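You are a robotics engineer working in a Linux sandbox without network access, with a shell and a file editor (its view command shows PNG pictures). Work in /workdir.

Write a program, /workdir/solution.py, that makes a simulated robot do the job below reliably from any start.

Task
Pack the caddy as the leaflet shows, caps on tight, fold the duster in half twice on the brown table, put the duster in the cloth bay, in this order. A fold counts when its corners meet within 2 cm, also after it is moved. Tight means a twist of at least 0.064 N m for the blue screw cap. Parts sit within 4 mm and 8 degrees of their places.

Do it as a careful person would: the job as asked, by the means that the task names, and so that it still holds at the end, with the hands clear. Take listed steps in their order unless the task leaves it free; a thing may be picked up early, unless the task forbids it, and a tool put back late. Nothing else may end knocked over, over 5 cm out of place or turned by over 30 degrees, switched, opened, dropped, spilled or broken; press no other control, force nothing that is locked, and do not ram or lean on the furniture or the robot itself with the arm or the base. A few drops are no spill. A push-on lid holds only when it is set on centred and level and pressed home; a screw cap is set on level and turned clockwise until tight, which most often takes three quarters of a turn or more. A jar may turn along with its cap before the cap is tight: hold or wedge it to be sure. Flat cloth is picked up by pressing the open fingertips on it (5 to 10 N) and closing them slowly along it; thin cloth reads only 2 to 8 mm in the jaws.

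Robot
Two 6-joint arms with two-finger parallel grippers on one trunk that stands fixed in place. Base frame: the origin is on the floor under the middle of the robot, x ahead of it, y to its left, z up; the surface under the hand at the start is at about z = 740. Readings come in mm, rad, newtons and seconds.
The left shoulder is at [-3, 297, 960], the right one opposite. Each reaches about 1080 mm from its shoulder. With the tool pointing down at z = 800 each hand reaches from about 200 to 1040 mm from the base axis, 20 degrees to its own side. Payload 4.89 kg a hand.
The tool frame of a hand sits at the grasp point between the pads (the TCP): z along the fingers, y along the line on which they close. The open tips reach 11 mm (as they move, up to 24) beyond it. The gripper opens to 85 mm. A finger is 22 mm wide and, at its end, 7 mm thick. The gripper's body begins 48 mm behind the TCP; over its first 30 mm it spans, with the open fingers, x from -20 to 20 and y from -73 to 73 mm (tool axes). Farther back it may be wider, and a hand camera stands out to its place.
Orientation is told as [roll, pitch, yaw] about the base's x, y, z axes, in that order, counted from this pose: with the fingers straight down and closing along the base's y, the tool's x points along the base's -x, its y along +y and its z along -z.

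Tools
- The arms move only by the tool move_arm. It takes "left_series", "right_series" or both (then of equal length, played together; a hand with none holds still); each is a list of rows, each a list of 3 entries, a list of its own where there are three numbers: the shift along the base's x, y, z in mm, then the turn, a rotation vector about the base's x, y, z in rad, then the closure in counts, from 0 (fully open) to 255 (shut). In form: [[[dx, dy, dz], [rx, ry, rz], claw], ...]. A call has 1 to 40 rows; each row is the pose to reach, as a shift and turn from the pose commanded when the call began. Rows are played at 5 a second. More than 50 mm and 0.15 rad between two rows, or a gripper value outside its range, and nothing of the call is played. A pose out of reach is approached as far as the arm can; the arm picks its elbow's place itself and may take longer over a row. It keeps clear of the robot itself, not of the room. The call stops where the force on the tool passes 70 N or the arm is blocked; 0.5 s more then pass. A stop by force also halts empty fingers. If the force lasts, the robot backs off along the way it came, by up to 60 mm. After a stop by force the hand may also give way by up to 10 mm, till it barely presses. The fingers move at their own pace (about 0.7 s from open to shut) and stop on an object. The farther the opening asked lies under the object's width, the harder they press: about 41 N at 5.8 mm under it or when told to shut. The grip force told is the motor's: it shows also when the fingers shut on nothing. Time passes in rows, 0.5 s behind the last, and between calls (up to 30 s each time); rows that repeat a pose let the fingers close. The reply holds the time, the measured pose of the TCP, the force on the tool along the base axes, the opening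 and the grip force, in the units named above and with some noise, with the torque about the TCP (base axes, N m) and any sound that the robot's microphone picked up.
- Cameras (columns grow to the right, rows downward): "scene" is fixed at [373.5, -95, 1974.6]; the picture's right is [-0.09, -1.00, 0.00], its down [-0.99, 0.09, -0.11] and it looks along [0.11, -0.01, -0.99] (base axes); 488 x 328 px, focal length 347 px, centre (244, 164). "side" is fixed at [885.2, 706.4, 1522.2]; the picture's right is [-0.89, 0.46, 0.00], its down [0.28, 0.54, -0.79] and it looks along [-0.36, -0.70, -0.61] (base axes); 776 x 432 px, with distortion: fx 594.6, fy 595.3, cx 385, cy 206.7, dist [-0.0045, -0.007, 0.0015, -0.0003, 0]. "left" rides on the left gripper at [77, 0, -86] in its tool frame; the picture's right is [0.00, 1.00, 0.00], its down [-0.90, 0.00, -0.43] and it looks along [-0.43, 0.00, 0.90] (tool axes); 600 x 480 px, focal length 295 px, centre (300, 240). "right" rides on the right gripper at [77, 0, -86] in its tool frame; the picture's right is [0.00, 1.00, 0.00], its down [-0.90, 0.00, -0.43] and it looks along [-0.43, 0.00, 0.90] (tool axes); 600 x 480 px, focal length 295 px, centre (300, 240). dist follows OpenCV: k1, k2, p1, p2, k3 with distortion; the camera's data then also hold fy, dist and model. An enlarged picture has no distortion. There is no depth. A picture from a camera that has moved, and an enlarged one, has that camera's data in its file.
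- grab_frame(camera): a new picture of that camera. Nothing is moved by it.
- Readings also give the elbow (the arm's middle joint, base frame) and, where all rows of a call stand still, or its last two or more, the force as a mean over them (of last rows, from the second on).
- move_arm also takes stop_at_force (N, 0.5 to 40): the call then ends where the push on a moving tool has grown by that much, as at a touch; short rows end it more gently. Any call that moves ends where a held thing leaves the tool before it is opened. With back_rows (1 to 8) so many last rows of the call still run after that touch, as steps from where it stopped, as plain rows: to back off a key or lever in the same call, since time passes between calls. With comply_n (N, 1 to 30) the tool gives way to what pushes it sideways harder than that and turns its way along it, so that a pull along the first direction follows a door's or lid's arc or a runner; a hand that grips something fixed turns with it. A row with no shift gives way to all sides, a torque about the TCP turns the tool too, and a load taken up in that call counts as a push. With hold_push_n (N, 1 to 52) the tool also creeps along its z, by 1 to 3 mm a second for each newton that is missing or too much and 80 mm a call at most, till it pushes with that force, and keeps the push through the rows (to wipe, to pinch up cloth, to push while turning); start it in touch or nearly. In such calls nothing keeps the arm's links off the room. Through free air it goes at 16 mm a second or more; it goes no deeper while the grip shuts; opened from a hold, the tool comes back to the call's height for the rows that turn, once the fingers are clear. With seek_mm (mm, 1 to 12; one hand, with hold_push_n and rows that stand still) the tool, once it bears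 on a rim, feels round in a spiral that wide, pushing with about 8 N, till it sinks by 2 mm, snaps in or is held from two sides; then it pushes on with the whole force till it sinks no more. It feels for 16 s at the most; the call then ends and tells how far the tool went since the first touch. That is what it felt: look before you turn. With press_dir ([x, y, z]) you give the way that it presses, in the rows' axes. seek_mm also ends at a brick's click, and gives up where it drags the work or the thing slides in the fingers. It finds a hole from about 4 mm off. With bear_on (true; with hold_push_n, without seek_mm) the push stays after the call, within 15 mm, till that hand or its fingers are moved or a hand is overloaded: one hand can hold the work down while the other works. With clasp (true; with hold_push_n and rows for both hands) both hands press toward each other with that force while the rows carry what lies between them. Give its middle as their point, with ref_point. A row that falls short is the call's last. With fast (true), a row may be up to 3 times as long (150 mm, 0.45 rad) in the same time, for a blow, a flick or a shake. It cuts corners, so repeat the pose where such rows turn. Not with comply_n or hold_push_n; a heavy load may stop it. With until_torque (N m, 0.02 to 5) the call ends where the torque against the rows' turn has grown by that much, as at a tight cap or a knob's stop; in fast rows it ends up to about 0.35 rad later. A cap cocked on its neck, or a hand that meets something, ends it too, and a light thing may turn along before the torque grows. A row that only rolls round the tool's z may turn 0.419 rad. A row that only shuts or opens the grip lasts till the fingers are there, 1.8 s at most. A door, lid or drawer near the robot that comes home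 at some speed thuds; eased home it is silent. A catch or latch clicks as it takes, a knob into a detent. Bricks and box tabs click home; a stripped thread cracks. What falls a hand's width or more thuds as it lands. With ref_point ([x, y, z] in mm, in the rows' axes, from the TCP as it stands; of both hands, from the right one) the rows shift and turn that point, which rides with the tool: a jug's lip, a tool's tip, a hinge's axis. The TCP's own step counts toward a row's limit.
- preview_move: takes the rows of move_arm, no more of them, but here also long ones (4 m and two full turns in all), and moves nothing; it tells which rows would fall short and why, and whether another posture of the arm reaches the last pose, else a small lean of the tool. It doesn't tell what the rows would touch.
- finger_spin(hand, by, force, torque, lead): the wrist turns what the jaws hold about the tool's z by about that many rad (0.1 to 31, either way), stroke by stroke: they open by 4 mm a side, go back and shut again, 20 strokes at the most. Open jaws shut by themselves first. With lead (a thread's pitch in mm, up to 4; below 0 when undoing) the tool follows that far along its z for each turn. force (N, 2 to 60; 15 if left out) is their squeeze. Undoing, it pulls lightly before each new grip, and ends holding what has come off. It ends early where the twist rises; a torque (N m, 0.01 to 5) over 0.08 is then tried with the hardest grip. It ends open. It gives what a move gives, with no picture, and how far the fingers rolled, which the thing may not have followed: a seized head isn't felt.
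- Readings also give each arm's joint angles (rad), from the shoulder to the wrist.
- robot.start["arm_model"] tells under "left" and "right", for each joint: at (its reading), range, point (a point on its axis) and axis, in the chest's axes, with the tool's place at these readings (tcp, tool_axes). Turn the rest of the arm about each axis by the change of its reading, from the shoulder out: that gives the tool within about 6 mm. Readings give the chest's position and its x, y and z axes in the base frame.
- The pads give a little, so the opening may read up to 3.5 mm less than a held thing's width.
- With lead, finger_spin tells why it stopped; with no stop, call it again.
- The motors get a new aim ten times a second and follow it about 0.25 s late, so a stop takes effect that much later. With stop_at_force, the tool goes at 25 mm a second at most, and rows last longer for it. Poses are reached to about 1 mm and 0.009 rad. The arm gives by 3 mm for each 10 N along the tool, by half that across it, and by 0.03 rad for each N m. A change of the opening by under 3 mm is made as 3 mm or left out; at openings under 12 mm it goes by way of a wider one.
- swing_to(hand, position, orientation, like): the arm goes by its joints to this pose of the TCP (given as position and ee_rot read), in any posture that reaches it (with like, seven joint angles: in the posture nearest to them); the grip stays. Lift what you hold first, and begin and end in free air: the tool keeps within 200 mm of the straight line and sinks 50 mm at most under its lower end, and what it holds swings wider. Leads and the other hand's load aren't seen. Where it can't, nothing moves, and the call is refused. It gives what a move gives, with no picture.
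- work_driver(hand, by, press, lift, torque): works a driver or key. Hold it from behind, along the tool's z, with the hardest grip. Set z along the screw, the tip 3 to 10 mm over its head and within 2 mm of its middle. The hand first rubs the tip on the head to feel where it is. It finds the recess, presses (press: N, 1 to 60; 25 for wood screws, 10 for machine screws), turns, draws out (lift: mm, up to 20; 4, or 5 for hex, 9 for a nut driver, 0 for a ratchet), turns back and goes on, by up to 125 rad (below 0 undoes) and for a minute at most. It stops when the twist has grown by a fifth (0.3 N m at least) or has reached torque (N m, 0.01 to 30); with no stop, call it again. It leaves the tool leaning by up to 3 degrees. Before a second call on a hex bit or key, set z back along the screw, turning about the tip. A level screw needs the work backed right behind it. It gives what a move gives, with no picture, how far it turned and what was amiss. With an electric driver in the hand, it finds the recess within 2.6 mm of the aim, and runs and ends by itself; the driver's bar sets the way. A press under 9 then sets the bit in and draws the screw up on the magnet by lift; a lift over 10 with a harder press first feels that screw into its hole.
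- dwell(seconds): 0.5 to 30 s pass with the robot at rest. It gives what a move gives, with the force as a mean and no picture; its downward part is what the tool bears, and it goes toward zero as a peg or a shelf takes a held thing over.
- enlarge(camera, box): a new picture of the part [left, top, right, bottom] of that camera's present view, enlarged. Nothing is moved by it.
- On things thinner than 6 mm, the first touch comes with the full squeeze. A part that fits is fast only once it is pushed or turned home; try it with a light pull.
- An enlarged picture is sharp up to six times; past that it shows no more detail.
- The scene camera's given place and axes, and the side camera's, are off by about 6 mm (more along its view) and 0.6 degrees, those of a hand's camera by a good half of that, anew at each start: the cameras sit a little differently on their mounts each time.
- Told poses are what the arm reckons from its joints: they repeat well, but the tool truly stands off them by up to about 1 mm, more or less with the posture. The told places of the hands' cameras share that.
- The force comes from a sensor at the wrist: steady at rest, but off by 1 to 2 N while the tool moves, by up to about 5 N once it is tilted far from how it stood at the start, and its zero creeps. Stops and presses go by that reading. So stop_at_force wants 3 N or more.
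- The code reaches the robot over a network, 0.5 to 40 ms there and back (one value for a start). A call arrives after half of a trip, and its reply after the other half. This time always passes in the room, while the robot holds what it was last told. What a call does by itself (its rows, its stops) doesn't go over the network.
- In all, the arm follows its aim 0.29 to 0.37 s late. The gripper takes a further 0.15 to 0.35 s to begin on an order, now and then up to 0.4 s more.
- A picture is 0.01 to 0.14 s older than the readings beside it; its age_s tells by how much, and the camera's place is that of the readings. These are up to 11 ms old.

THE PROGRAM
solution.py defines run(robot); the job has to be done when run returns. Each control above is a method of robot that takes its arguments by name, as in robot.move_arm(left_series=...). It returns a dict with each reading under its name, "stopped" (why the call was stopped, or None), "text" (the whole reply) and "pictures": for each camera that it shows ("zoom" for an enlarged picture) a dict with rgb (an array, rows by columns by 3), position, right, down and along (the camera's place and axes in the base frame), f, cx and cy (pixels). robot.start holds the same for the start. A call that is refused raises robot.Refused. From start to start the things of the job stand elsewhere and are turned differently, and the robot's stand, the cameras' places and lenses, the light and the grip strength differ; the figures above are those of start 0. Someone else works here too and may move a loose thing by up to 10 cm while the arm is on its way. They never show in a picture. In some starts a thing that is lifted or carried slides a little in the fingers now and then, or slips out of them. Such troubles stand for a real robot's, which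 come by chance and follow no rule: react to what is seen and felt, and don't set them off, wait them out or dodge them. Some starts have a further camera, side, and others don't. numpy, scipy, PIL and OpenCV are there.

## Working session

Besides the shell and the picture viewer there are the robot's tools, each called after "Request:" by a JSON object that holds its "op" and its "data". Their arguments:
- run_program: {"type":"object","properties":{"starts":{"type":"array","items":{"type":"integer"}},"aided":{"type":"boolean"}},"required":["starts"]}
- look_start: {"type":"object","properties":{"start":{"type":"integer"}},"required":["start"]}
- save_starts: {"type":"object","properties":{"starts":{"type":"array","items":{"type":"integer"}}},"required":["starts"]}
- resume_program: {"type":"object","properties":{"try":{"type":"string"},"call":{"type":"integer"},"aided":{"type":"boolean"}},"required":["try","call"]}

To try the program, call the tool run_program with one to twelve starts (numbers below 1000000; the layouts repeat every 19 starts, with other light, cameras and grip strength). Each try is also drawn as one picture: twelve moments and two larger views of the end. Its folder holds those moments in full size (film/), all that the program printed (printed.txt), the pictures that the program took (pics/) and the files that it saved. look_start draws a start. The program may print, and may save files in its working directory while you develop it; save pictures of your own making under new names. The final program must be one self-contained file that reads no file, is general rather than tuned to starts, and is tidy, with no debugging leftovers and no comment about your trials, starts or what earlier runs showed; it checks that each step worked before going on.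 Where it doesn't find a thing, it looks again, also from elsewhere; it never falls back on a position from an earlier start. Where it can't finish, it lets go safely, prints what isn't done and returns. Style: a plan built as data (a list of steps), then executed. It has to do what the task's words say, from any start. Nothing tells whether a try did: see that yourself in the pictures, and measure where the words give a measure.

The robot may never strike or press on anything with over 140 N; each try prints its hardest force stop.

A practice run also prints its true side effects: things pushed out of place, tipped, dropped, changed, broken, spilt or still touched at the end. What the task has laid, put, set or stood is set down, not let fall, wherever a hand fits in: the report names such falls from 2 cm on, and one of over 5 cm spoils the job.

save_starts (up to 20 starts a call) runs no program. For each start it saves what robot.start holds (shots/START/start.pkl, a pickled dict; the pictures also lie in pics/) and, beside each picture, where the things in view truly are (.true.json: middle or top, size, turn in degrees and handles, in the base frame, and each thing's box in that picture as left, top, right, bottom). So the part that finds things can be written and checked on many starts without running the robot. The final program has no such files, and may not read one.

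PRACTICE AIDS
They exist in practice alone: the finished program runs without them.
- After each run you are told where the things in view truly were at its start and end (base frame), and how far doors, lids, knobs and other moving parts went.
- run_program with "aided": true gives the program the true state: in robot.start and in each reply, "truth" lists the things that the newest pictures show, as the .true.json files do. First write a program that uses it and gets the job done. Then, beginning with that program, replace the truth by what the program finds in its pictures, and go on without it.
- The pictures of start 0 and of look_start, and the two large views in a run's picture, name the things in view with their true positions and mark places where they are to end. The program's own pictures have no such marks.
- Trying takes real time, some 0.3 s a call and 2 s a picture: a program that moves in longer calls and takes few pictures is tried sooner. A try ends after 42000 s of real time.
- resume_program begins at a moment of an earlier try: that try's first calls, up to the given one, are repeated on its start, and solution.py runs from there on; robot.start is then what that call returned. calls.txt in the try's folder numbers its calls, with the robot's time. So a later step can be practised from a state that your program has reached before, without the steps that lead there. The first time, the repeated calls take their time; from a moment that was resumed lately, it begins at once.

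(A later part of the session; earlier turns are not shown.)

View /workdir/view/b.png

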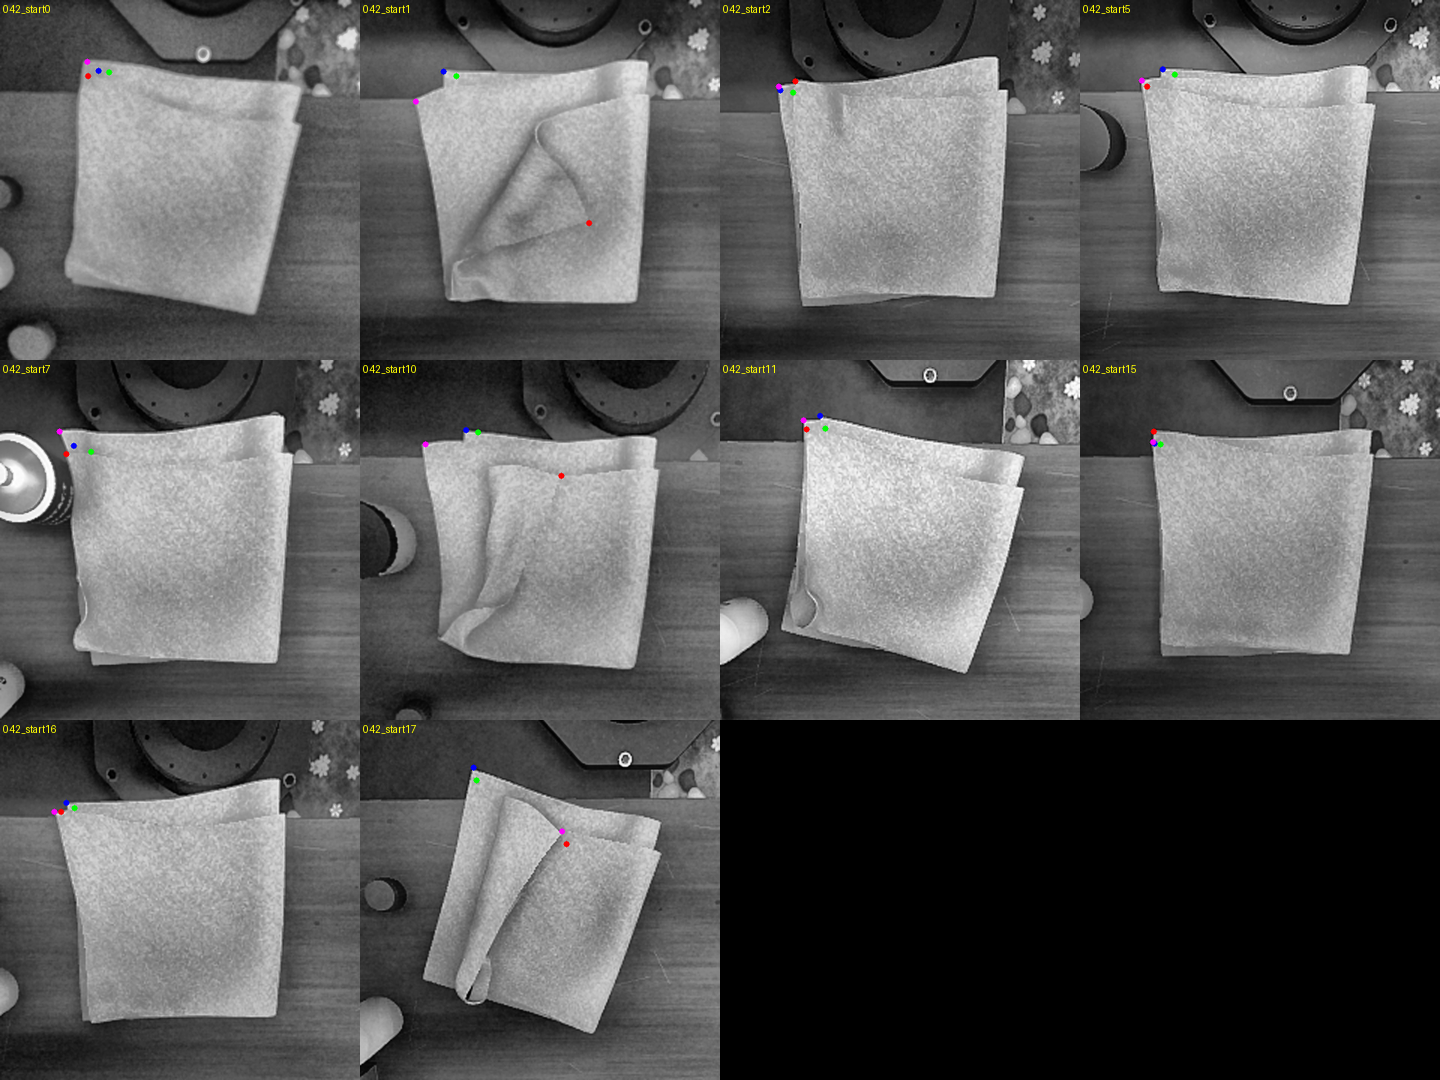

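```bash
cd /workdir; ls; wc -l src/*.py dev/*.py; cat src/70_duster.py
```

```text
dev
mk.sh
pics
runs
shots
solution.py
src
start0
tools
view
   124 src/10_base.py
   193 src/20_shapes.py
   253 src/30_vision.py
   180 src/40_motion.py
   311 src/50_station.py
   442 src/60_packing.py
   314 src/70_duster.py
    24 src/90_plan.py
    61 dev/cl.py
     6 dev/cloth.py
    24 dev/colstat.py
     8 dev/d0.py
    13 dev/d0b.py
    28 dev/d1.py
    30 dev/d2.py
    31 dev/d3.py
    12 dev/d4.py
    17 dev/d5.py
    16 dev/d6.py
    26 dev/d7.py
    39 dev/d8.py
    24 dev/d9.py
    10 dev/e1.py
    26 dev/e2.py
    28 dev/e3.py
     5 dev/e4.py
    13 dev/e5.py
    20 dev/e6.py
    39 dev/f2.py
    45 dev/f3.py
     8 dev/f4.py
    56 dev/full.py
    64 dev/geo.py
    80 dev/h1.py
    54 dev/h2.py
    43 dev/h3.py
    59 dev/h4.py
    24 dev/h5.py
    19 dev/holdset.py
    69 dev/hooks.py
    82 dev/hx.py
    32 dev/lib.py
    42 dev/mini.py
   176 dev/old70.py
   285 dev/old70b.py
    13 dev/p1.py
    24 dev/pin.py
    17 dev/prof.py
     7 dev/prof2.py
    47 dev/prof3.py
    19 dev/prof4.py
     9 dev/resume.py
    15 dev/t1.py
    18 dev/t10.py
     8 dev/t11.py
    13 dev/t2.py
     9 dev/t3.py
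    10 dev/t4.py
    14 dev/t5.py
    30 dev/t6.py
    22 dev/t7.py
     4 dev/t8.py
     5 dev/t9.py
    15 dev/tr.py
    11 dev/trd.py
    21 dev/two.py
     3 dev/v.py
    10 dev/v2.py
     8 dev/v3.py
     7 dev/v4.py
    17 dev/v5.py
    10 dev/vv.py
  3841 total

# -------------------------------------------------------------------------------------- duster

@dataclass
class Sheet:
    """The duster as seen from above: its outline on the table, and its four outermost corners."""
    view: View
    outline: np.ndarray
    near_left: np.ndarray
    near_right: np.ndarray
    far_right: np.ndarray
    far_left: np.ndarray

    @classmethod
    def of(cls, view, outline, table):
        yaw = (cv2.minAreaRect(table.into(outline)[:, :2].astype(np.float32))[2] + 45) % 90 - 45
        return cls(view, outline, *(outline[np.argmax(outline @ table.R @ heading(yaw + a))] for a in (135, -135, -45, 45)))

    @property
    def corners(self):
        return np.array([self.near_left, self.near_right, self.far_right, self.far_left])

    @property
    def middle(self):
        return self.corners.mean(axis=0)

    @property
    def ahead(self):
        return (self.far_left + self.far_right - self.near_left - self.near_right) / 2

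    @property
    def leftward(self):
        return (self.far_left + self.near_left - self.far_right - self.near_right) / 2

    def edge(self, point, outward):
        """Where a finger's track through a point leaves the cloth."""
        offsets = self.outline - point
        on_track = np.abs(offsets @ np.cross(EZ, outward)) < PAD_HALF_WIDTH
        return point + outward * (offsets[on_track] @ outward).max()


def yellow_outline(view, table_z, height):
    """The outline on the table of the largest yellow thing in a picture, taken to be so high, or None."""
    mask = cv2.morphologyEx(view.mask("yellow").astype(np.uint8), cv2.MORPH_OPEN, np.ones((3, 3), np.uint8))
    contours = cv2.findContours(cv2.morphologyEx(mask, cv2.MORPH_CLOSE, np.ones((5, 5), np.uint8)),
                                cv2.RETR_EXTERNAL, cv2.CHAIN_APPROX_NONE)[0]
    outlines = [view.on_level(contour[:, 0] + 0.5, table_z + height) - EZ * height for contour in contours]
    return max((outline for outline in outlines if area_of(outline) > 70 ** 2), key=area_of, default=None)


def area_of(outline):
    return cv2.contourArea(outline[:, :2].astype(np.float32))


def play_together(hands, series, **options):
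    reply = hands[0].robot.move_arm(**{hand.name + "_series": rows for hand, rows in zip(hands, series)}, **options)
    for hand in hands:
        hand.read(reply)
    return reply["stopped"]


def together(hands, paths, **options):
    """Take one hand or both along paths of equal length. Gives the reason of a stop, or None."""
    for first in range(0, len(paths[0]), 40):
        stopped = play_together(hands, [hand.rows(path[first:first + 40]) for hand, path in zip(hands, paths)], **options)
        if stopped:
            return stopped
    return None


def shift_together(hands, shift, step, rest=1):
    count = max(1, math.ceil(1.5 * norm(shift) / step))
    shares = np.r_[smooth(np.arange(1, count + 1) / count), np.ones(rest)]
    return together(hands, [[hand.pose.shifted(s * shift) for s in shares] for hand in hands])


def mirrored(point, origin, normal):
    return point - 2 * np.dot(point - origin, normal) * normal


def closing_along(direction, side):
    """Tool pointing down and closing along a level direction, with its camera to the left (side 1) or right of it."""
    x = side * np.cross(EZ, direction)
    return np.c_[x, np.cross(-EZ, x), -EZ]


def on_pad(point, R, opening):
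    """The tool's pose with the tip of the pad of its lower finger at a point."""
    return Pose(point - R @ (0, -math.copysign(opening / 2, R[2, 1]), finger_reach(opening)), R)


def fingertips(hand):
    return hand.pose.out(EZ * finger_reach(hand.opening))


@dataclass
class Pinch:
    """How the hem of a flat cloth is pinched up."""
    opening: float  # of the jaws as they are set on the cloth
    outside: float  # the outer finger is set this far beyond the hem
    tilt: float     # degrees by which the tool leans, so that the outer finger bears on the table
    inset: float    # from the end of the hem to the pinch


@dataclass
class Lay:
    """How a hand lays down the piece of hem that it holds."""
    short: float       # it stops this far short of the hem's place, as the hem springs out
    height: float      # of the fingertips as they let go
    opening: float     # of the jaws then
    rise: float = 0.0  # of the hand while it moves on to stroke the hem flat


FIRST_PINCH, FIRST_LAYS = Pinch(36, 3, 0, 62), (Lay(48, 16, 16), Lay(54, 16, 16))
SECOND_PINCH, SECOND_LAYS = Pinch(46, 7, 1.5, 28), (Lay(15, 14, 46, 18), Lay(55, 18, 18))
SIDE = 323.0     # of the duster
PRESS = 7.0      # of the fingertips on the cloth
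OVERHANG = 18.0  # the duster's near edge is slid this far over the table's, so that a finger gets under its corners
HOOK = dict(depth=16.0, over=22, top=8, push=4, H=70.0, h=14.0, release=36, sweep=10, x=42, y=-68, du=(3, 6), lean=14)


class Folder(Packer):
    """Folds the duster and lays it in the cloth bay."""

    def __init__(self, robot):
        super().__init__(robot)
        self.duster_at = None  # where the duster's middle should be by now
        self.depth = None      # of the duster spread flat, from its near edge to its far edge
        self.crease = None     # a point of the first crease, and the way from it to the near edge

    def overlook(self, points):
        """Poses of the right hand, the nearest first, from which its camera sees all these points."""
        middle, poses = points.mean(axis=0), []
        for height, back, yaw, lean in itertools.product(range(260, 480, 30), range(-120, 121, 30), (0, 35, -35), (8, 20, -5)):
            R = self.table.R @ tool_axes(yaw, lean)
            pose = Pose(middle + EZ * height + back * unit(R[:, 0] * (1, 1, 0)), R)
            view = self.right.view_from(pose)
            if view.sees(points).all():
                poses.append((height + 0.8 * norm((view.eye - middle)[:2]) + abs(yaw), pose))
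        poses = [pose for _, pose in sorted(poses, key=lambda option: option[0])]
        return [pose for pose, room in zip(poses, self.clearance(self.right, poses, 85.0)) if room > 15] if poses else []

    def find_duster(self, depth, width, height=1.0):
        """Measure the duster from above, expecting it to be so deep and wide. Looks again from elsewhere if need be."""
        for margin in (35, 50, 70, 20, 5):
            frame = Pose(self.duster_at, self.table.R)
            u, v = depth / 2 + margin, width / 2 + margin
            ring = [(-u, -v, 0), (u, -v, 0), (u, v, 0), (-u, v, 0)]
            poses = self.overlook(frame.out(stack([line(a, b, 12) for a, b in zip(ring, ring[1:] + ring[:1])])[0]))
            if not poses:
                continue
            self.travel(poses[0], opening=85, rest=3)
            view = self.right.look()
            outline = yellow_outline(view, self.table_z, height)
            if outline is not None:
                self.duster_at = (outline.min(axis=0) + outline.max(axis=0)) / 2
                if view.sees(outline + 4 * unit(outline - self.duster_at) + EZ * height).all():
                    return Sheet.of(view, outline, self.table)
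        raise Failed("the duster was not found")

    def touch_down(self, hands, points, tools, opening, force):
        """Set the fingertips on the cloth, with the middle between them at the points."""
        for hand, point, R in reversed(list(zip(hands, points, tools))):
            gap = 6 + abs(R[2, 1]) * opening / 2 + abs(R[2, 0]) * PAD_HALF_WIDTH
            self.travel(Pose(point - R[:, 2] * finger_reach(opening) + EZ * (gap + 70), R), opening, hand, rest=0)
        shift_together(hands, -70 * EZ, 25, 2)
        for _ in range(3):
            together(hands, [[hand.pose] * 6 for hand in hands], hold_push_n=force, press_dir=[0, 0, -1])
            if min(hand.force[2] for hand in hands) > force - 2:
                break

    def draw_to_edge(self):
        """Slide the duster square to the table, until its near edge stands out over the table's."""
        self.duster_at = self.table.out((-70, 435, 0))
        sheet, hands, toward = self.find_duster(SIDE + 30, SIDE + 30), [self.left, self.right], -self.table.R[:, 0]
        self.far_end = self.table_edge([sheet.view], self.front + np.arange(20.0, 400, 8), np.arange(200.0, 800, 2), 1)
        self.depth, inset, deep = norm(sheet.ahead), 55.0, OVERHANG + 16
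        ahead, left = unit(sheet.ahead), unit(sheet.leftward)
        starts = [sheet.near_left - inset * left + deep * ahead, sheet.near_right + inset * left + deep * ahead]
        first = self.table.out((self.front - OVERHANG + deep, self.far_end - inset - 28, 0))
        ends = [first, first - norm(starts[0] - starts[1]) * self.table.R[:, 1]]
        self.touch_down(hands, starts, [closing_along(toward, side) for side in (-1, 1)], 0, PRESS - 1)
        count = math.ceil(max(norm(b - a) for a, b in zip(starts, ends)) / 7)
        shares = np.r_[smooth(np.arange(1, count + 1) / count), 1]
        together(hands, [[hand.pose.shifted(s * (b - a)) for s in shares] for hand, a, b in zip(hands, starts, ends)],
                 hold_push_n=PRESS - 1)
        shift_together(hands, 90 * EZ, 25, 0)
        self.duster_at = np.mean(ends, axis=0) - toward * (self.depth / 2 - deep)
        self.park_left()

    def pinch(self, hands, edges, tools, way, how):
        """Pinch up the cloth at points of its edge. The inner finger stays put while the outer one pushes the hem in."""
        tilt = turn(np.cross(way, EZ) * math.radians(how.tilt))
        points = [edge + way * (how.opening / 2 - how.outside) for edge in edges]
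        self.touch_down(hands, points, [tilt @ R for R in tools], how.opening, PRESS)
        count = int(how.opening / 7) + 3
        claws = np.r_[np.linspace(hands[0].claw, 255, count + 1)[1:], 255, 255]
        rows = [[(way * min(i / (count - 1), 1) * (how.opening / 2 + 1)).tolist(), [0, 0, 0], int(claw)]
                for i, claw in enumerate(claws)]
        play_together(hands, [rows] * len(hands), hold_push_n=PRESS, press_dir=[0, 0, -1])
        for hand in hands:
            hand.claw = 255

    def lay_over(self, places, tools, way, lays, stroke):
        """Carry the hem that both hands hold over to its places, let go, and stroke it flat."""
        hands, paths = [self.left, self.right], []
        for hand, place, R, lay in zip(hands, places, tools, lays):
            start, goal, twist = fingertips(hand), place - way * lay.short + EZ * lay.height, rotvec(R @ hand.pose.R.T)
            paths.append([on_pad(start + (goal - start) * smooth(t) + EZ * 100 * math.sin(math.pi * t) ** 0.9,
                                 turn(twist * smooth(t)) @ hand.pose.R, 0) for t in np.linspace(0, 1, 24)[1:]])
        together(hands, paths)
        for hand, lay in zip(hands, lays):
            hand.claw = hand.counts(lay.opening)
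        shift_together(hands, 0 * EZ, 1, 4)
        shares = np.r_[smooth(np.linspace(0, 1, 11)[1:]), 1]
        together(hands, [[hand.pose.shifted(s * (way * stroke + EZ * lay.rise)) for s in shares] for hand, lay in zip(hands, lays)])
        shift_together(hands, 90 * EZ, 35, 0)

    def first_fold(self):
        """Fold the far half onto the near half."""
        sheet = self.find_duster(SIDE, SIDE)
        across = unit(sheet.far_left - sheet.far_right)
        way, inset = np.cross(EZ, across), FIRST_PINCH.inset
        edges = [sheet.edge(point, -way) for point in (sheet.far_left - inset * across, sheet.far_right + inset * across)]
        self.crease = (sheet.far_left + sheet.far_right + way * self.depth) / 2, way
        tools = [closing_along(way, side) for side in (-1, 1)]
        self.pinch([self.left, self.right], edges, tools, way, FIRST_PINCH)
        self.lay_over([mirrored(edge, *self.crease) for edge in edges], tools, way, FIRST_LAYS, 45)
        self.duster_at = self.crease[0] + way * self.depth / 4
        self.park_left()

    def hook_poses(self, hand, hem):
        """Tool axes, opening, and the way of the lower fingertip under a near corner, from the hand's own side."""
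        options, depth, inward = [], HOOK["depth"], hand.inward
        for tilt, yaw, lean in itertools.product(range(30, 51, 5), (-20, -10, 0, 5, 10), (0, 5, 10, 15, 25)):
            R = self.table.R @ tool_axes(inward * yaw, lean, inward * tilt)
            opening = min(85.0, (depth + HOOK["over"]) / abs(R[2, 1]))
            shape, balls = on_pad(np.zeros(3), self.table.R.T @ R, opening), gripper_balls(opening)
            points = np.vstack([np.c_[finger_points(opening), np.zeros(30 + 6)], balls])
            for out in range(10, 22):
                slab = box_distance(shape.out(points[:, :3]), (out, -999, -999), (999, 999, depth)) - points[:, 3]
                if slab.min() > 1.5:
                    under, held = depth * math.tan(math.radians(tilt)) + 2, depth / math.cos(math.radians(tilt)) + HOOK["push"]
                    tips = self.table.out([(self.front - out, hem + inward * v, z) for v, z in (
                        (-18, 50), (-18, -depth), (under, -depth), (held, HOOK["top"] + 0.3 * lean))])
                    options.append((tilt - 2 * out - 1.5 * lean - 0.1 * abs(yaw), R, opening, tips))
                    break
        for _, R, opening, tips in sorted(options, key=lambda option: -option[0]):
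            poses = [on_pad(tip, R, opening) for tip in tips] + [on_pad(tips[-1], R, 4)]
            if hand.posture(np.array([pose.p for pose in poses]), np.array([R] * len(poses)))[2].all():
                return R, opening, tips
        raise Failed("the hand cannot get under the duster")

    def hook(self, hand, sheet):
        """Put one finger under the near corner on the hand's side, where it overhangs, and shut the other on it."""
        outline = self.table.into(sheet.outline)
        hem = hand.inward * (hand.inward * outline[outline[:, 0] < self.front + 5, 1]).min()
        R, opening, tips = self.hook_poses(hand, hem)
        poses = [on_pad(tip, R, opening) for tip in tips]
        self.travel(poses[0], opening, hand, rest=0)
        hand.go(poses[1].raised(HOOK["depth"] + 8), step=20)
        hand.creep(poses[1].p - hand.pose.p, 4, 8)
        hand.go(*poses[1:3], step=8)
        hand.go(poses[3], step=6, rest=1)
        openings = np.r_[np.linspace(opening, 0, 9)[1:], 0, 0]
        hand.play([hand.rows([on_pad(tips[-1], R, max(w, 4))])[0][:2] + [hand.counts(w)] for w in openings])
        hand.claw = 255

    def second_fold(self):
        """Fold the left half onto the right half, holding its corners by their faces and its creased end in a pinch."""
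        (crease, toward), before = self.crease, self.find_duster(SIDE / 2, SIDE, 4)
        way = np.cross(EZ, toward)
        self.hook(self.left, before)
        sheet, held = self.find_duster(SIDE / 2, SIDE, 4), fingertips(self.left) * (1, 1, 0) + EZ * self.table_z
        flat = held - toward * 28  # the cloth lies flat on the table here, and the hook may have shifted it
        middle = sheet.edge(flat, way) + (before.edge(flat, -way) - before.edge(flat, way)) / 2 + toward * 28
        far = crease + toward * SECOND_PINCH.inset
        places = [mirrored(held, middle, unit(before.near_right - before.near_left)), sheet.edge(far, way)]
        places = [place - toward * du for place, du in zip(places, HOOK["du"])]
        tools = [turn(way * math.radians(lean)) @ closing_along(way, side) for side, lean in ((-1, 5), (1, -HOOK["lean"]))]
        self.pinch([self.right], [sheet.edge(far, -way)], tools[1:], way, SECOND_PINCH)
        self.lay_over(places, tools, way, SECOND_LAYS, 50)
        self.duster_at = (sheet.middle + np.mean(places, axis=0)) / 2
        self.left.go(self.left.pose.shifted(-way * 100))
        self.park_left()

    def grip_corners(self):
        self.hook(self.right, self.find_duster(SIDE / 2, SIDE / 2, 4))

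    def draw_into_bay(self):
        """Tow the duster by its corners along the bay's diagonal, and let go of them in the far right corner."""
        hand, bay = self.right, self.caddy @ Pose(CADDY.BAY)
        start, end = hand.pose.out(EZ * finger_reach(0)), bay.out((HOOK["x"], HOOK["y"], HOOK["h"]))
        controls = np.array([start, start + self.table.R @ (10, -190, 0), end - bay.R @ (160, -160, 0), end])
        t = np.linspace(0, 1, 400)[:, None]
        curve = sum(math.comb(3, i) * t ** i * (1 - t) ** (3 - i) * point for i, point in enumerate(controls))
        along = np.r_[0, np.cumsum(np.linalg.norm(np.diff(curve, axis=0), axis=1))]
        curve[:, 2] = np.interp(along, (0, 70, along[-1] - 90, along[-1]), (start[2], *[self.table_z + HOOK["H"]] * 2, end[2]))
        ends = [bay.R @ tool_axes(yaw, -lean) for lean in range(0, 36, 5) for yaw in (90, 75, 60)]
        room = self.clearance(hand, [on_pad(end, R, 0) for R in ends], 0.0)
        last = ends[int(np.argmax(np.minimum(room, 8)))]
        poses = []
        for s in smooth(np.linspace(0, 1, 65)[1:]) * along[-1]:
            upright = turn(smooth(min(s / 100, 1)) * rotvec(self.table.R @ DOWN @ hand.pose.R.T)) @ hand.pose.R
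            R = turn(smooth(np.clip((s - 40) / (0.6 * along[-1]), 0, 1)) * rotvec(last @ DOWN.T @ self.table.R.T)) @ upright
            poses.append(on_pad(curve[np.searchsorted(along, s - 1e-6)], R, 0))
        hand.follow(poses + poses[-1:])

    def release_corners(self):
        hand, bay = self.right, self.caddy @ Pose(CADDY.BAY)
        hand.set_opening(HOOK["release"])
        hand.go(hand.pose.shifted(bay.R @ (HOOK["sweep"], 0, 25)), step=6)
        hand.go(hand.pose.raised(130))
        self.duster_at = bay.p
```

```bash
cd /workdir; cat src/10_base.py src/40_motion.py src/90_plan.py
```

```text
"""Pack the cleaning caddy as its leaflet shows, fold the duster twice and lay it in the cloth bay.

Lengths are in mm, forces in N, angles in rad unless a name says otherwise. The job is the list PLAN
at the end of this file; run() works through it, and every step checks its own result.
"""
import itertools
import math
from dataclasses import dataclass, field

import cv2
import numpy as np
from scipy.optimize import least_squares
from scipy.spatial.transform import Rotation

EX, EY, EZ = np.eye(3)
DOWN = np.diag([-1.0, 1.0, -1.0])  # tool axes with the fingers down, closing along y
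TABLE_Z = 740.0                    # nominal height of the table; the survey measures it


class Failed(Exception):
    """A step did not work out."""


# ------------------------------------------------------------------------------------ geometry

def unit(v):
    v = np.asarray(v, float)
    return v / np.maximum(np.linalg.norm(v, axis=-1, keepdims=True), 1e-12)


def second(pair):
    return pair[1]


def norm(v):
    return float(np.linalg.norm(v))


def turn(rotvec):
    return Rotation.from_rotvec(rotvec).as_matrix()


def rotvec(matrix):
    return Rotation.from_matrix(matrix).as_rotvec()


def swing(a, b):
    """The shortest rotation that takes direction a to direction b."""
    axis = np.cross(a, b)
    return turn(unit(axis) * math.atan2(norm(axis), np.dot(a, b)))


def degrees_between(a, b):
    return math.degrees(math.atan2(norm(np.cross(a, b)), np.dot(a, b)))


def tool_axes(yaw_deg, lean_deg=0.0, tilt_deg=0.0):
    """Tool pointing down, tilted toward y, leaned toward -x, then turned about the vertical."""
    return Rotation.from_euler("xyz", (tilt_deg, lean_deg, yaw_deg), degrees=True).as_matrix() @ DOWN


def frame_along(axis):
    """Axes with z along the given direction and a level y."""
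    y = unit(np.cross(EZ, axis)) if abs(axis[2]) < 0.5 else swing(EZ, axis)[:, 1]
    return np.c_[np.cross(y, axis), y, axis]


def heading(angle_deg):
    return np.array([math.cos(math.radians(angle_deg)), math.sin(math.radians(angle_deg)), 0.0])


@dataclass
class Pose:
    p: np.ndarray
    R: np.ndarray = field(default_factory=lambda: np.eye(3))

    def __matmul__(self, other):
        return Pose(self.p + self.R @ other.p, self.R @ other.R)

    @property
    def axis(self):
        return self.R[:, 2]

    def inverse(self):
        return Pose(-self.R.T @ self.p, self.R.T)

    def out(self, points):
        return np.asarray(points, float) @ self.R.T + self.p

    def into(self, points):
        return (np.asarray(points, float) - self.p) @ self.R

    def shifted(self, by):
        return Pose(self.p + by, self.R)

    def raised(self, by):
        return self.shifted(EZ * by)

    def turned(self, matrix, pivot):
        return Pose(pivot + matrix @ (self.p - pivot), matrix @ self.R)


def box_distance(points, low, high):
    """Signed distance of points from an axis-parallel box."""
    q = np.maximum(np.subtract(low, points), np.subtract(points, high))
    return np.linalg.norm(np.maximum(q, 0), axis=-1) + np.minimum(q.max(axis=-1), 0)


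def circle(centre, radius, count):
    """Points and tangents of a level circle."""
    a = np.linspace(0, 2 * math.pi, count, endpoint=False)
    c, s, zero = np.cos(a), np.sin(a), np.zeros(count)
    return np.c_[c, s, zero] * radius + centre, np.c_[-s, c, zero]


def line(a, b, count):
    """Points and tangents of a straight edge, short of its ends."""
    a, b = np.array(a, float), np.array(b, float)
    return a + (np.arange(count)[:, None] + 0.5) / count * (b - a), np.tile(unit(b - a), (count, 1))


def stack(curves):
    return np.vstack([c[0] for c in curves]), np.vstack([c[1] for c in curves])


# -------------------------------------------------------------------------------------- motion

UPPER_ARM, FOREARM, WRIST_SIDE, WRIST_LINK, TOOL_LENGTH = 425.0, 392.0, 134.0, 100.0, 242.0
ROLL_LIMIT = 2.85
COLUMN_ROOM, BEAM_ROOM = 156.0, 135.0  # the wrist keeps this far from its arm's base and from the beam that bears it
BEAM = ((-60.0, -600.0, 600.0), (120.0, 600.0, 797.0))
FINEST_SCALE = 4.0  # pixels to the mm in an enlarged picture
CAMERA_ON_HAND = Pose(np.array([77.0, 0.0, -86.0]), np.array([[0, -0.903, -0.43], [1, 0, 0], [0, -0.43, 0.903]]))


def finger_points(opening):
    """Points on the corners and outer faces of the two fingers, in the tool frame."""
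    h, t = opening / 2, finger_reach(opening)
    half = [(x, h + thickness, t - back) for x in (-11, 0, 11)
            for back, thickness in ((0, 0), (0, 7), (6, 12), (15, 13.5), (25, 13.5), (36, 13.5))]
    return np.array(half + [(x, -y, z) for x, y, z in half], float)


def gripper_balls(opening):
    """Balls (x, y, z, radius) that cover the hand behind its fingers, in the tool frame."""
    h, t = opening / 2, finger_reach(opening)
    knuckle, driver = np.array([h + 17, t - 48]), np.array([52 + 0.13 * opening, -78])
    links = [(*(knuckle + s * (driver - knuckle)), 9.5) for s in (0, 0.33, 0.66, 1)]
    links += [(h + 7, t - 46, 9.0), (h / 2 + 10, t / 2 - 58, 9.0)]
    balls = [(x, side * y, z, r) for y, z, r in links for x in (-10, 10) for side in (-1, 1)]
    balls += [(x, y, -60, 12) for x in (-9, 9) for y in (-14, 0, 14)] + [(0, y, -90, 30) for y in (-12, 12)]
    balls += [(0, 0, z, 40) for z in range(-125, -280, -30)]
    balls += [(80, 0, -99, 18), (55, 0, -110, 9), (-42, 0, -92, 18), (-42, 0, -106, 18)]
    return np.array(balls, float)


def smooth(t):
    return t * t * (3 - 2 * t)


class Hand:
    """One arm with its gripper and camera."""

    def __init__(self, robot, name):
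        self.robot, self.name = robot, name
        self.inward = 1.0 if name == "right" else -1.0
        self.base = np.add(robot.start["arm_model"][name]["point"][0], robot.start["chest position"])
        self.mount = np.zeros(6)
        self.read(robot.start)
        self.claw = self.counts(self.opening)

    def read(self, reply):
        def get(key):
            return reply[f"{self.name}_{key}"]
        self.pose = Pose(np.array(get("position"), float), Rotation.from_euler("xyz", get("ee_rot")).as_matrix() @ DOWN)
        self.force, self.torque = np.array(get("force"), float), np.array(get("wrist_torque"), float)
        self.opening, self.reply = float(get("opening")), reply
        return reply

    @staticmethod
    def counts(opening):
        return int(np.clip(round(np.interp(opening, (0, 4.3, 25.2, 85.2), (255, 240, 180, 0))), 0, 255))

    def posture(self, p, R):
        """For tool poses: balls that cover the arm, the wrist's roll, and whether the pose is in easy reach."""
        z = R[..., :, 2]
        wrist = p - TOOL_LENGTH * z
        d = wrist - self.base
        across = np.maximum(np.hypot(d[..., 0], d[..., 1]), WRIST_SIDE + 1)
        pan = np.arctan2(d[..., 1], d[..., 0]) - self.inward * np.arcsin(WRIST_SIDE / across)
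        ahead = np.stack([np.cos(pan), np.sin(pan), 0 * pan], axis=-1)
        left = np.cross(EZ, ahead)
        link = unit(np.cross(z, left))
        corner = wrist - WRIST_LINK * link
        forearm_end = corner - (WRIST_SIDE - 7) * self.inward * left
        r, h = ((forearm_end - self.base) * ahead).sum(axis=-1), forearm_end[..., 2] - self.base[2]
        span = np.maximum(np.hypot(r, h), 1.0)
        bend = np.arccos(np.clip((UPPER_ARM ** 2 + span ** 2 - FOREARM ** 2) / (2 * UPPER_ARM * span), -1, 1))
        rise = (np.arctan2(h, r) + bend)[..., None]
        elbow = self.base + UPPER_ARM * (np.cos(rise) * ahead + np.sin(rise) * EZ)
        outer = forearm_end - 22 * self.inward * left
        centres = [a + s * (b - a) for a, b in ((wrist, corner), (corner, outer), (forearm_end, elbow))
                   for s in (0.25, 0.5, 0.75, 1.0)]
        x = R[..., :, 0]
        roll = np.arctan2((np.cross(x, link) * z).sum(axis=-1), -(x * link).sum(axis=-1))
        easy = (span < UPPER_ARM + FOREARM - 12) & (span > 138) & (r > 90) & (np.abs((z * left).sum(axis=-1)) < 0.9)
        close = np.stack(centres[:8] + [p - back * z for back in (120, 180, TOOL_LENGTH)], axis=-2)
        easy &= box_distance(close, self.base - 160 * EZ, self.base + 10 * EZ).min(axis=-1) > COLUMN_ROOM
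        easy &= box_distance(close, *BEAM).min(axis=-1) > BEAM_ROOM
        return np.stack(centres, axis=-2), roll, easy & (np.abs(roll) < ROLL_LIMIT)

    def path(self, start, goal, step=35.0, turn_step=0.11):
        """Poses from start to goal: a straight line, turning the way round that the wrist allows."""
        q = Rotation.from_matrix(goal.R @ start.R.T).as_quat()
        spin = (2 * math.atan2(q[2], q[3]) + math.pi) % (2 * math.pi) - math.pi
        lean = rotvec(turn(-spin * EZ) @ goal.R @ start.R.T)
        for total in (spin, spin - math.copysign(2 * math.pi, spin)):
            count = max(norm(goal.p - start.p) / step, math.hypot(total, norm(lean)) / turn_step)
            count = max(1, math.ceil(1.5 * count))
            poses = [Pose(start.p + s * (goal.p - start.p), turn(s * total * EZ) @ turn(s * lean) @ start.R)
                     for s in smooth(np.arange(1, count + 1) / count)]
            roll = self.posture(np.array([start.p] + [x.p for x in poses]), np.array([start.R] + [x.R for x in poses]))[1]
            if np.abs(np.diff(roll)).max() < math.pi:
                break
        return poses

    def rows(self, poses):
        return [[(x.p - self.pose.p).tolist(), rotvec(x.R @ self.pose.R.T).tolist(), self.claw] for x in poses]

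    def play(self, rows, **options):
        return self.read(self.robot.move_arm(**{self.name + "_series": rows}, **options))

    def follow(self, poses, **options):
        """Pass through the poses, in as few calls as possible. Gives the reason of a stop, or None."""
        while poses:
            count = 0
            while count < min(len(poses), 40) and norm(rotvec(poses[count].R @ self.pose.R.T)) < 2.9:
                count += 1
            first = self.path(self.pose, poses[0], 45.0, 0.14)[:-1] if self.far_from(poses[0]) else []
            batch = (first + poses[:count])[:40]
            poses = poses[max(len(batch) - len(first), 0):]
            stopped = self.play(self.rows(batch), **options)["stopped"]
            if stopped:
                return stopped
        return None

    def far_from(self, pose):
        return norm(pose.p - self.pose.p) > 48 or norm(rotvec(pose.R @ self.pose.R.T)) > 0.145

    def go(self, *goals, opening=None, rest=0, step=35.0, **options):
        """Move through the goals and stay there for some rows. Gives the reason of a stop, or None."""
        if opening is not None:
            self.claw = self.counts(opening)
        poses = []
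        for start, goal in zip((self.pose,) + goals, goals):
            poses += self.path(start, goal, step)
        stopped = self.follow(poses + [goals[-1]] * rest, **options)
        if not stopped and (norm(goals[-1].p - self.pose.p) > 12 or self.far_from(goals[-1])):
            return "the pose was out of reach"
        return stopped

    def creep(self, shift, step, force):
        """Move straight by shift at an even pace until a touch. Tells whether there was one."""
        count = max(1, math.ceil(norm(shift) / step))
        return bool(self.follow([self.pose.shifted(shift * i / count) for i in range(1, count + 1)], stop_at_force=force))

    def stay(self, rows, **options):
        return self.play([[[0, 0, 0], [0, 0, 0], self.claw]] * rows, **options)

    def push(self, force, rows=5, **options):
        """Press straight down with a force. Gives the reply."""
        return self.stay(rows, hold_push_n=force, press_dir=[0, 0, -1], **options)

    def ease(self):
        """Take off a push, so that the tool stays where it is when the jaws open."""
        if self.force[2] > 3:
            self.push(1, 4)

    def set_opening(self, opening, rows=4):
        self.claw = self.counts(opening)
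        self.stay(rows)

    def view_from(self, pose):
        """The camera as it would be with the open hand at a pose."""
        return Camera(self.robot.start["pictures"][self.name], pose @ CAMERA_ON_HAND, self.mount, pose, 85.0)

    def look(self):
        picture = self.robot.grab_frame(camera=self.name)["pictures"][self.name]
        return View(picture, self.mount, self.pose, self.opening)

    def look_at(self, points, margin):
        """An enlarged picture of these points with a margin (mm) round them."""
        local = (self.pose @ CAMERA_ON_HAND).into(points)
        lens = self.robot.start["pictures"][self.name]
        height, width = lens["rgb"].shape[:2]
        depth = np.maximum(local[:, 2:], 20.0)
        pixels = (lens["cx"], lens["cy"]) + lens["f"] * local[:, :2] / depth
        low, high = (pixels - lens["f"] * margin / depth).min(axis=0), (pixels + lens["f"] * margin / depth).max(axis=0)
        least = max(1 / 6, lens["f"] / depth.mean() / FINEST_SCALE)
        half = np.array([width, height]) / 2 * min(max(((high - low) / (width, height)).max(), least), 1)
        middle = np.clip((low + high) / 2, half, (width, height) - half)
        box = [int(round(v)) for v in (*(middle - half), *(middle + half))]
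        return View(self.robot.enlarge(camera=self.name, box=box)["pictures"]["zoom"], self.mount, self.pose, self.opening)



# ---------------------------------------------------------------------------------------- plan

CONTAINERS = {"swab tube": "far right", "polish jar": "middle right", "dust blower": "middle left",
              "spray can": "near right", "dropper bottle": "near left"}

#       what is to be done, the method that does it, its arguments
PLAN = [
    ("find the things", "survey", ()),
    ("make room for the hand", "make_room", (CONTAINERS,)),
    *((f"stand the {name} in its pocket", "seat", (name, seat)) for name, seat in CONTAINERS.items()),
    ("press the green cap on the swab tube", "push_cap", ("green cap", "swab tube", 66.0)),
    ("press the red cap on the spray can", "push_cap", ("red cap", "spray can", 83.0)),
    ("screw the blue cap on the dropper bottle", "screw_cap", ("blue cap", "dropper bottle", 75.0)),
    ("stand the black brush in the right socket", "seat", ("black brush", "right socket")),
    ("stand the blue brush in the left socket", "seat", ("blue brush", "left socket")),
    ("draw the duster to the table's edge", "draw_to_edge", ()),
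    ("fold the duster in half", "first_fold", ()),
    ("fold the duster in half again", "second_fold", ()),
    ("grip", "grip_corners", ()),
    ("tow", "draw_into_bay", ()),
    ("release", "release_corners", ()),
]
```

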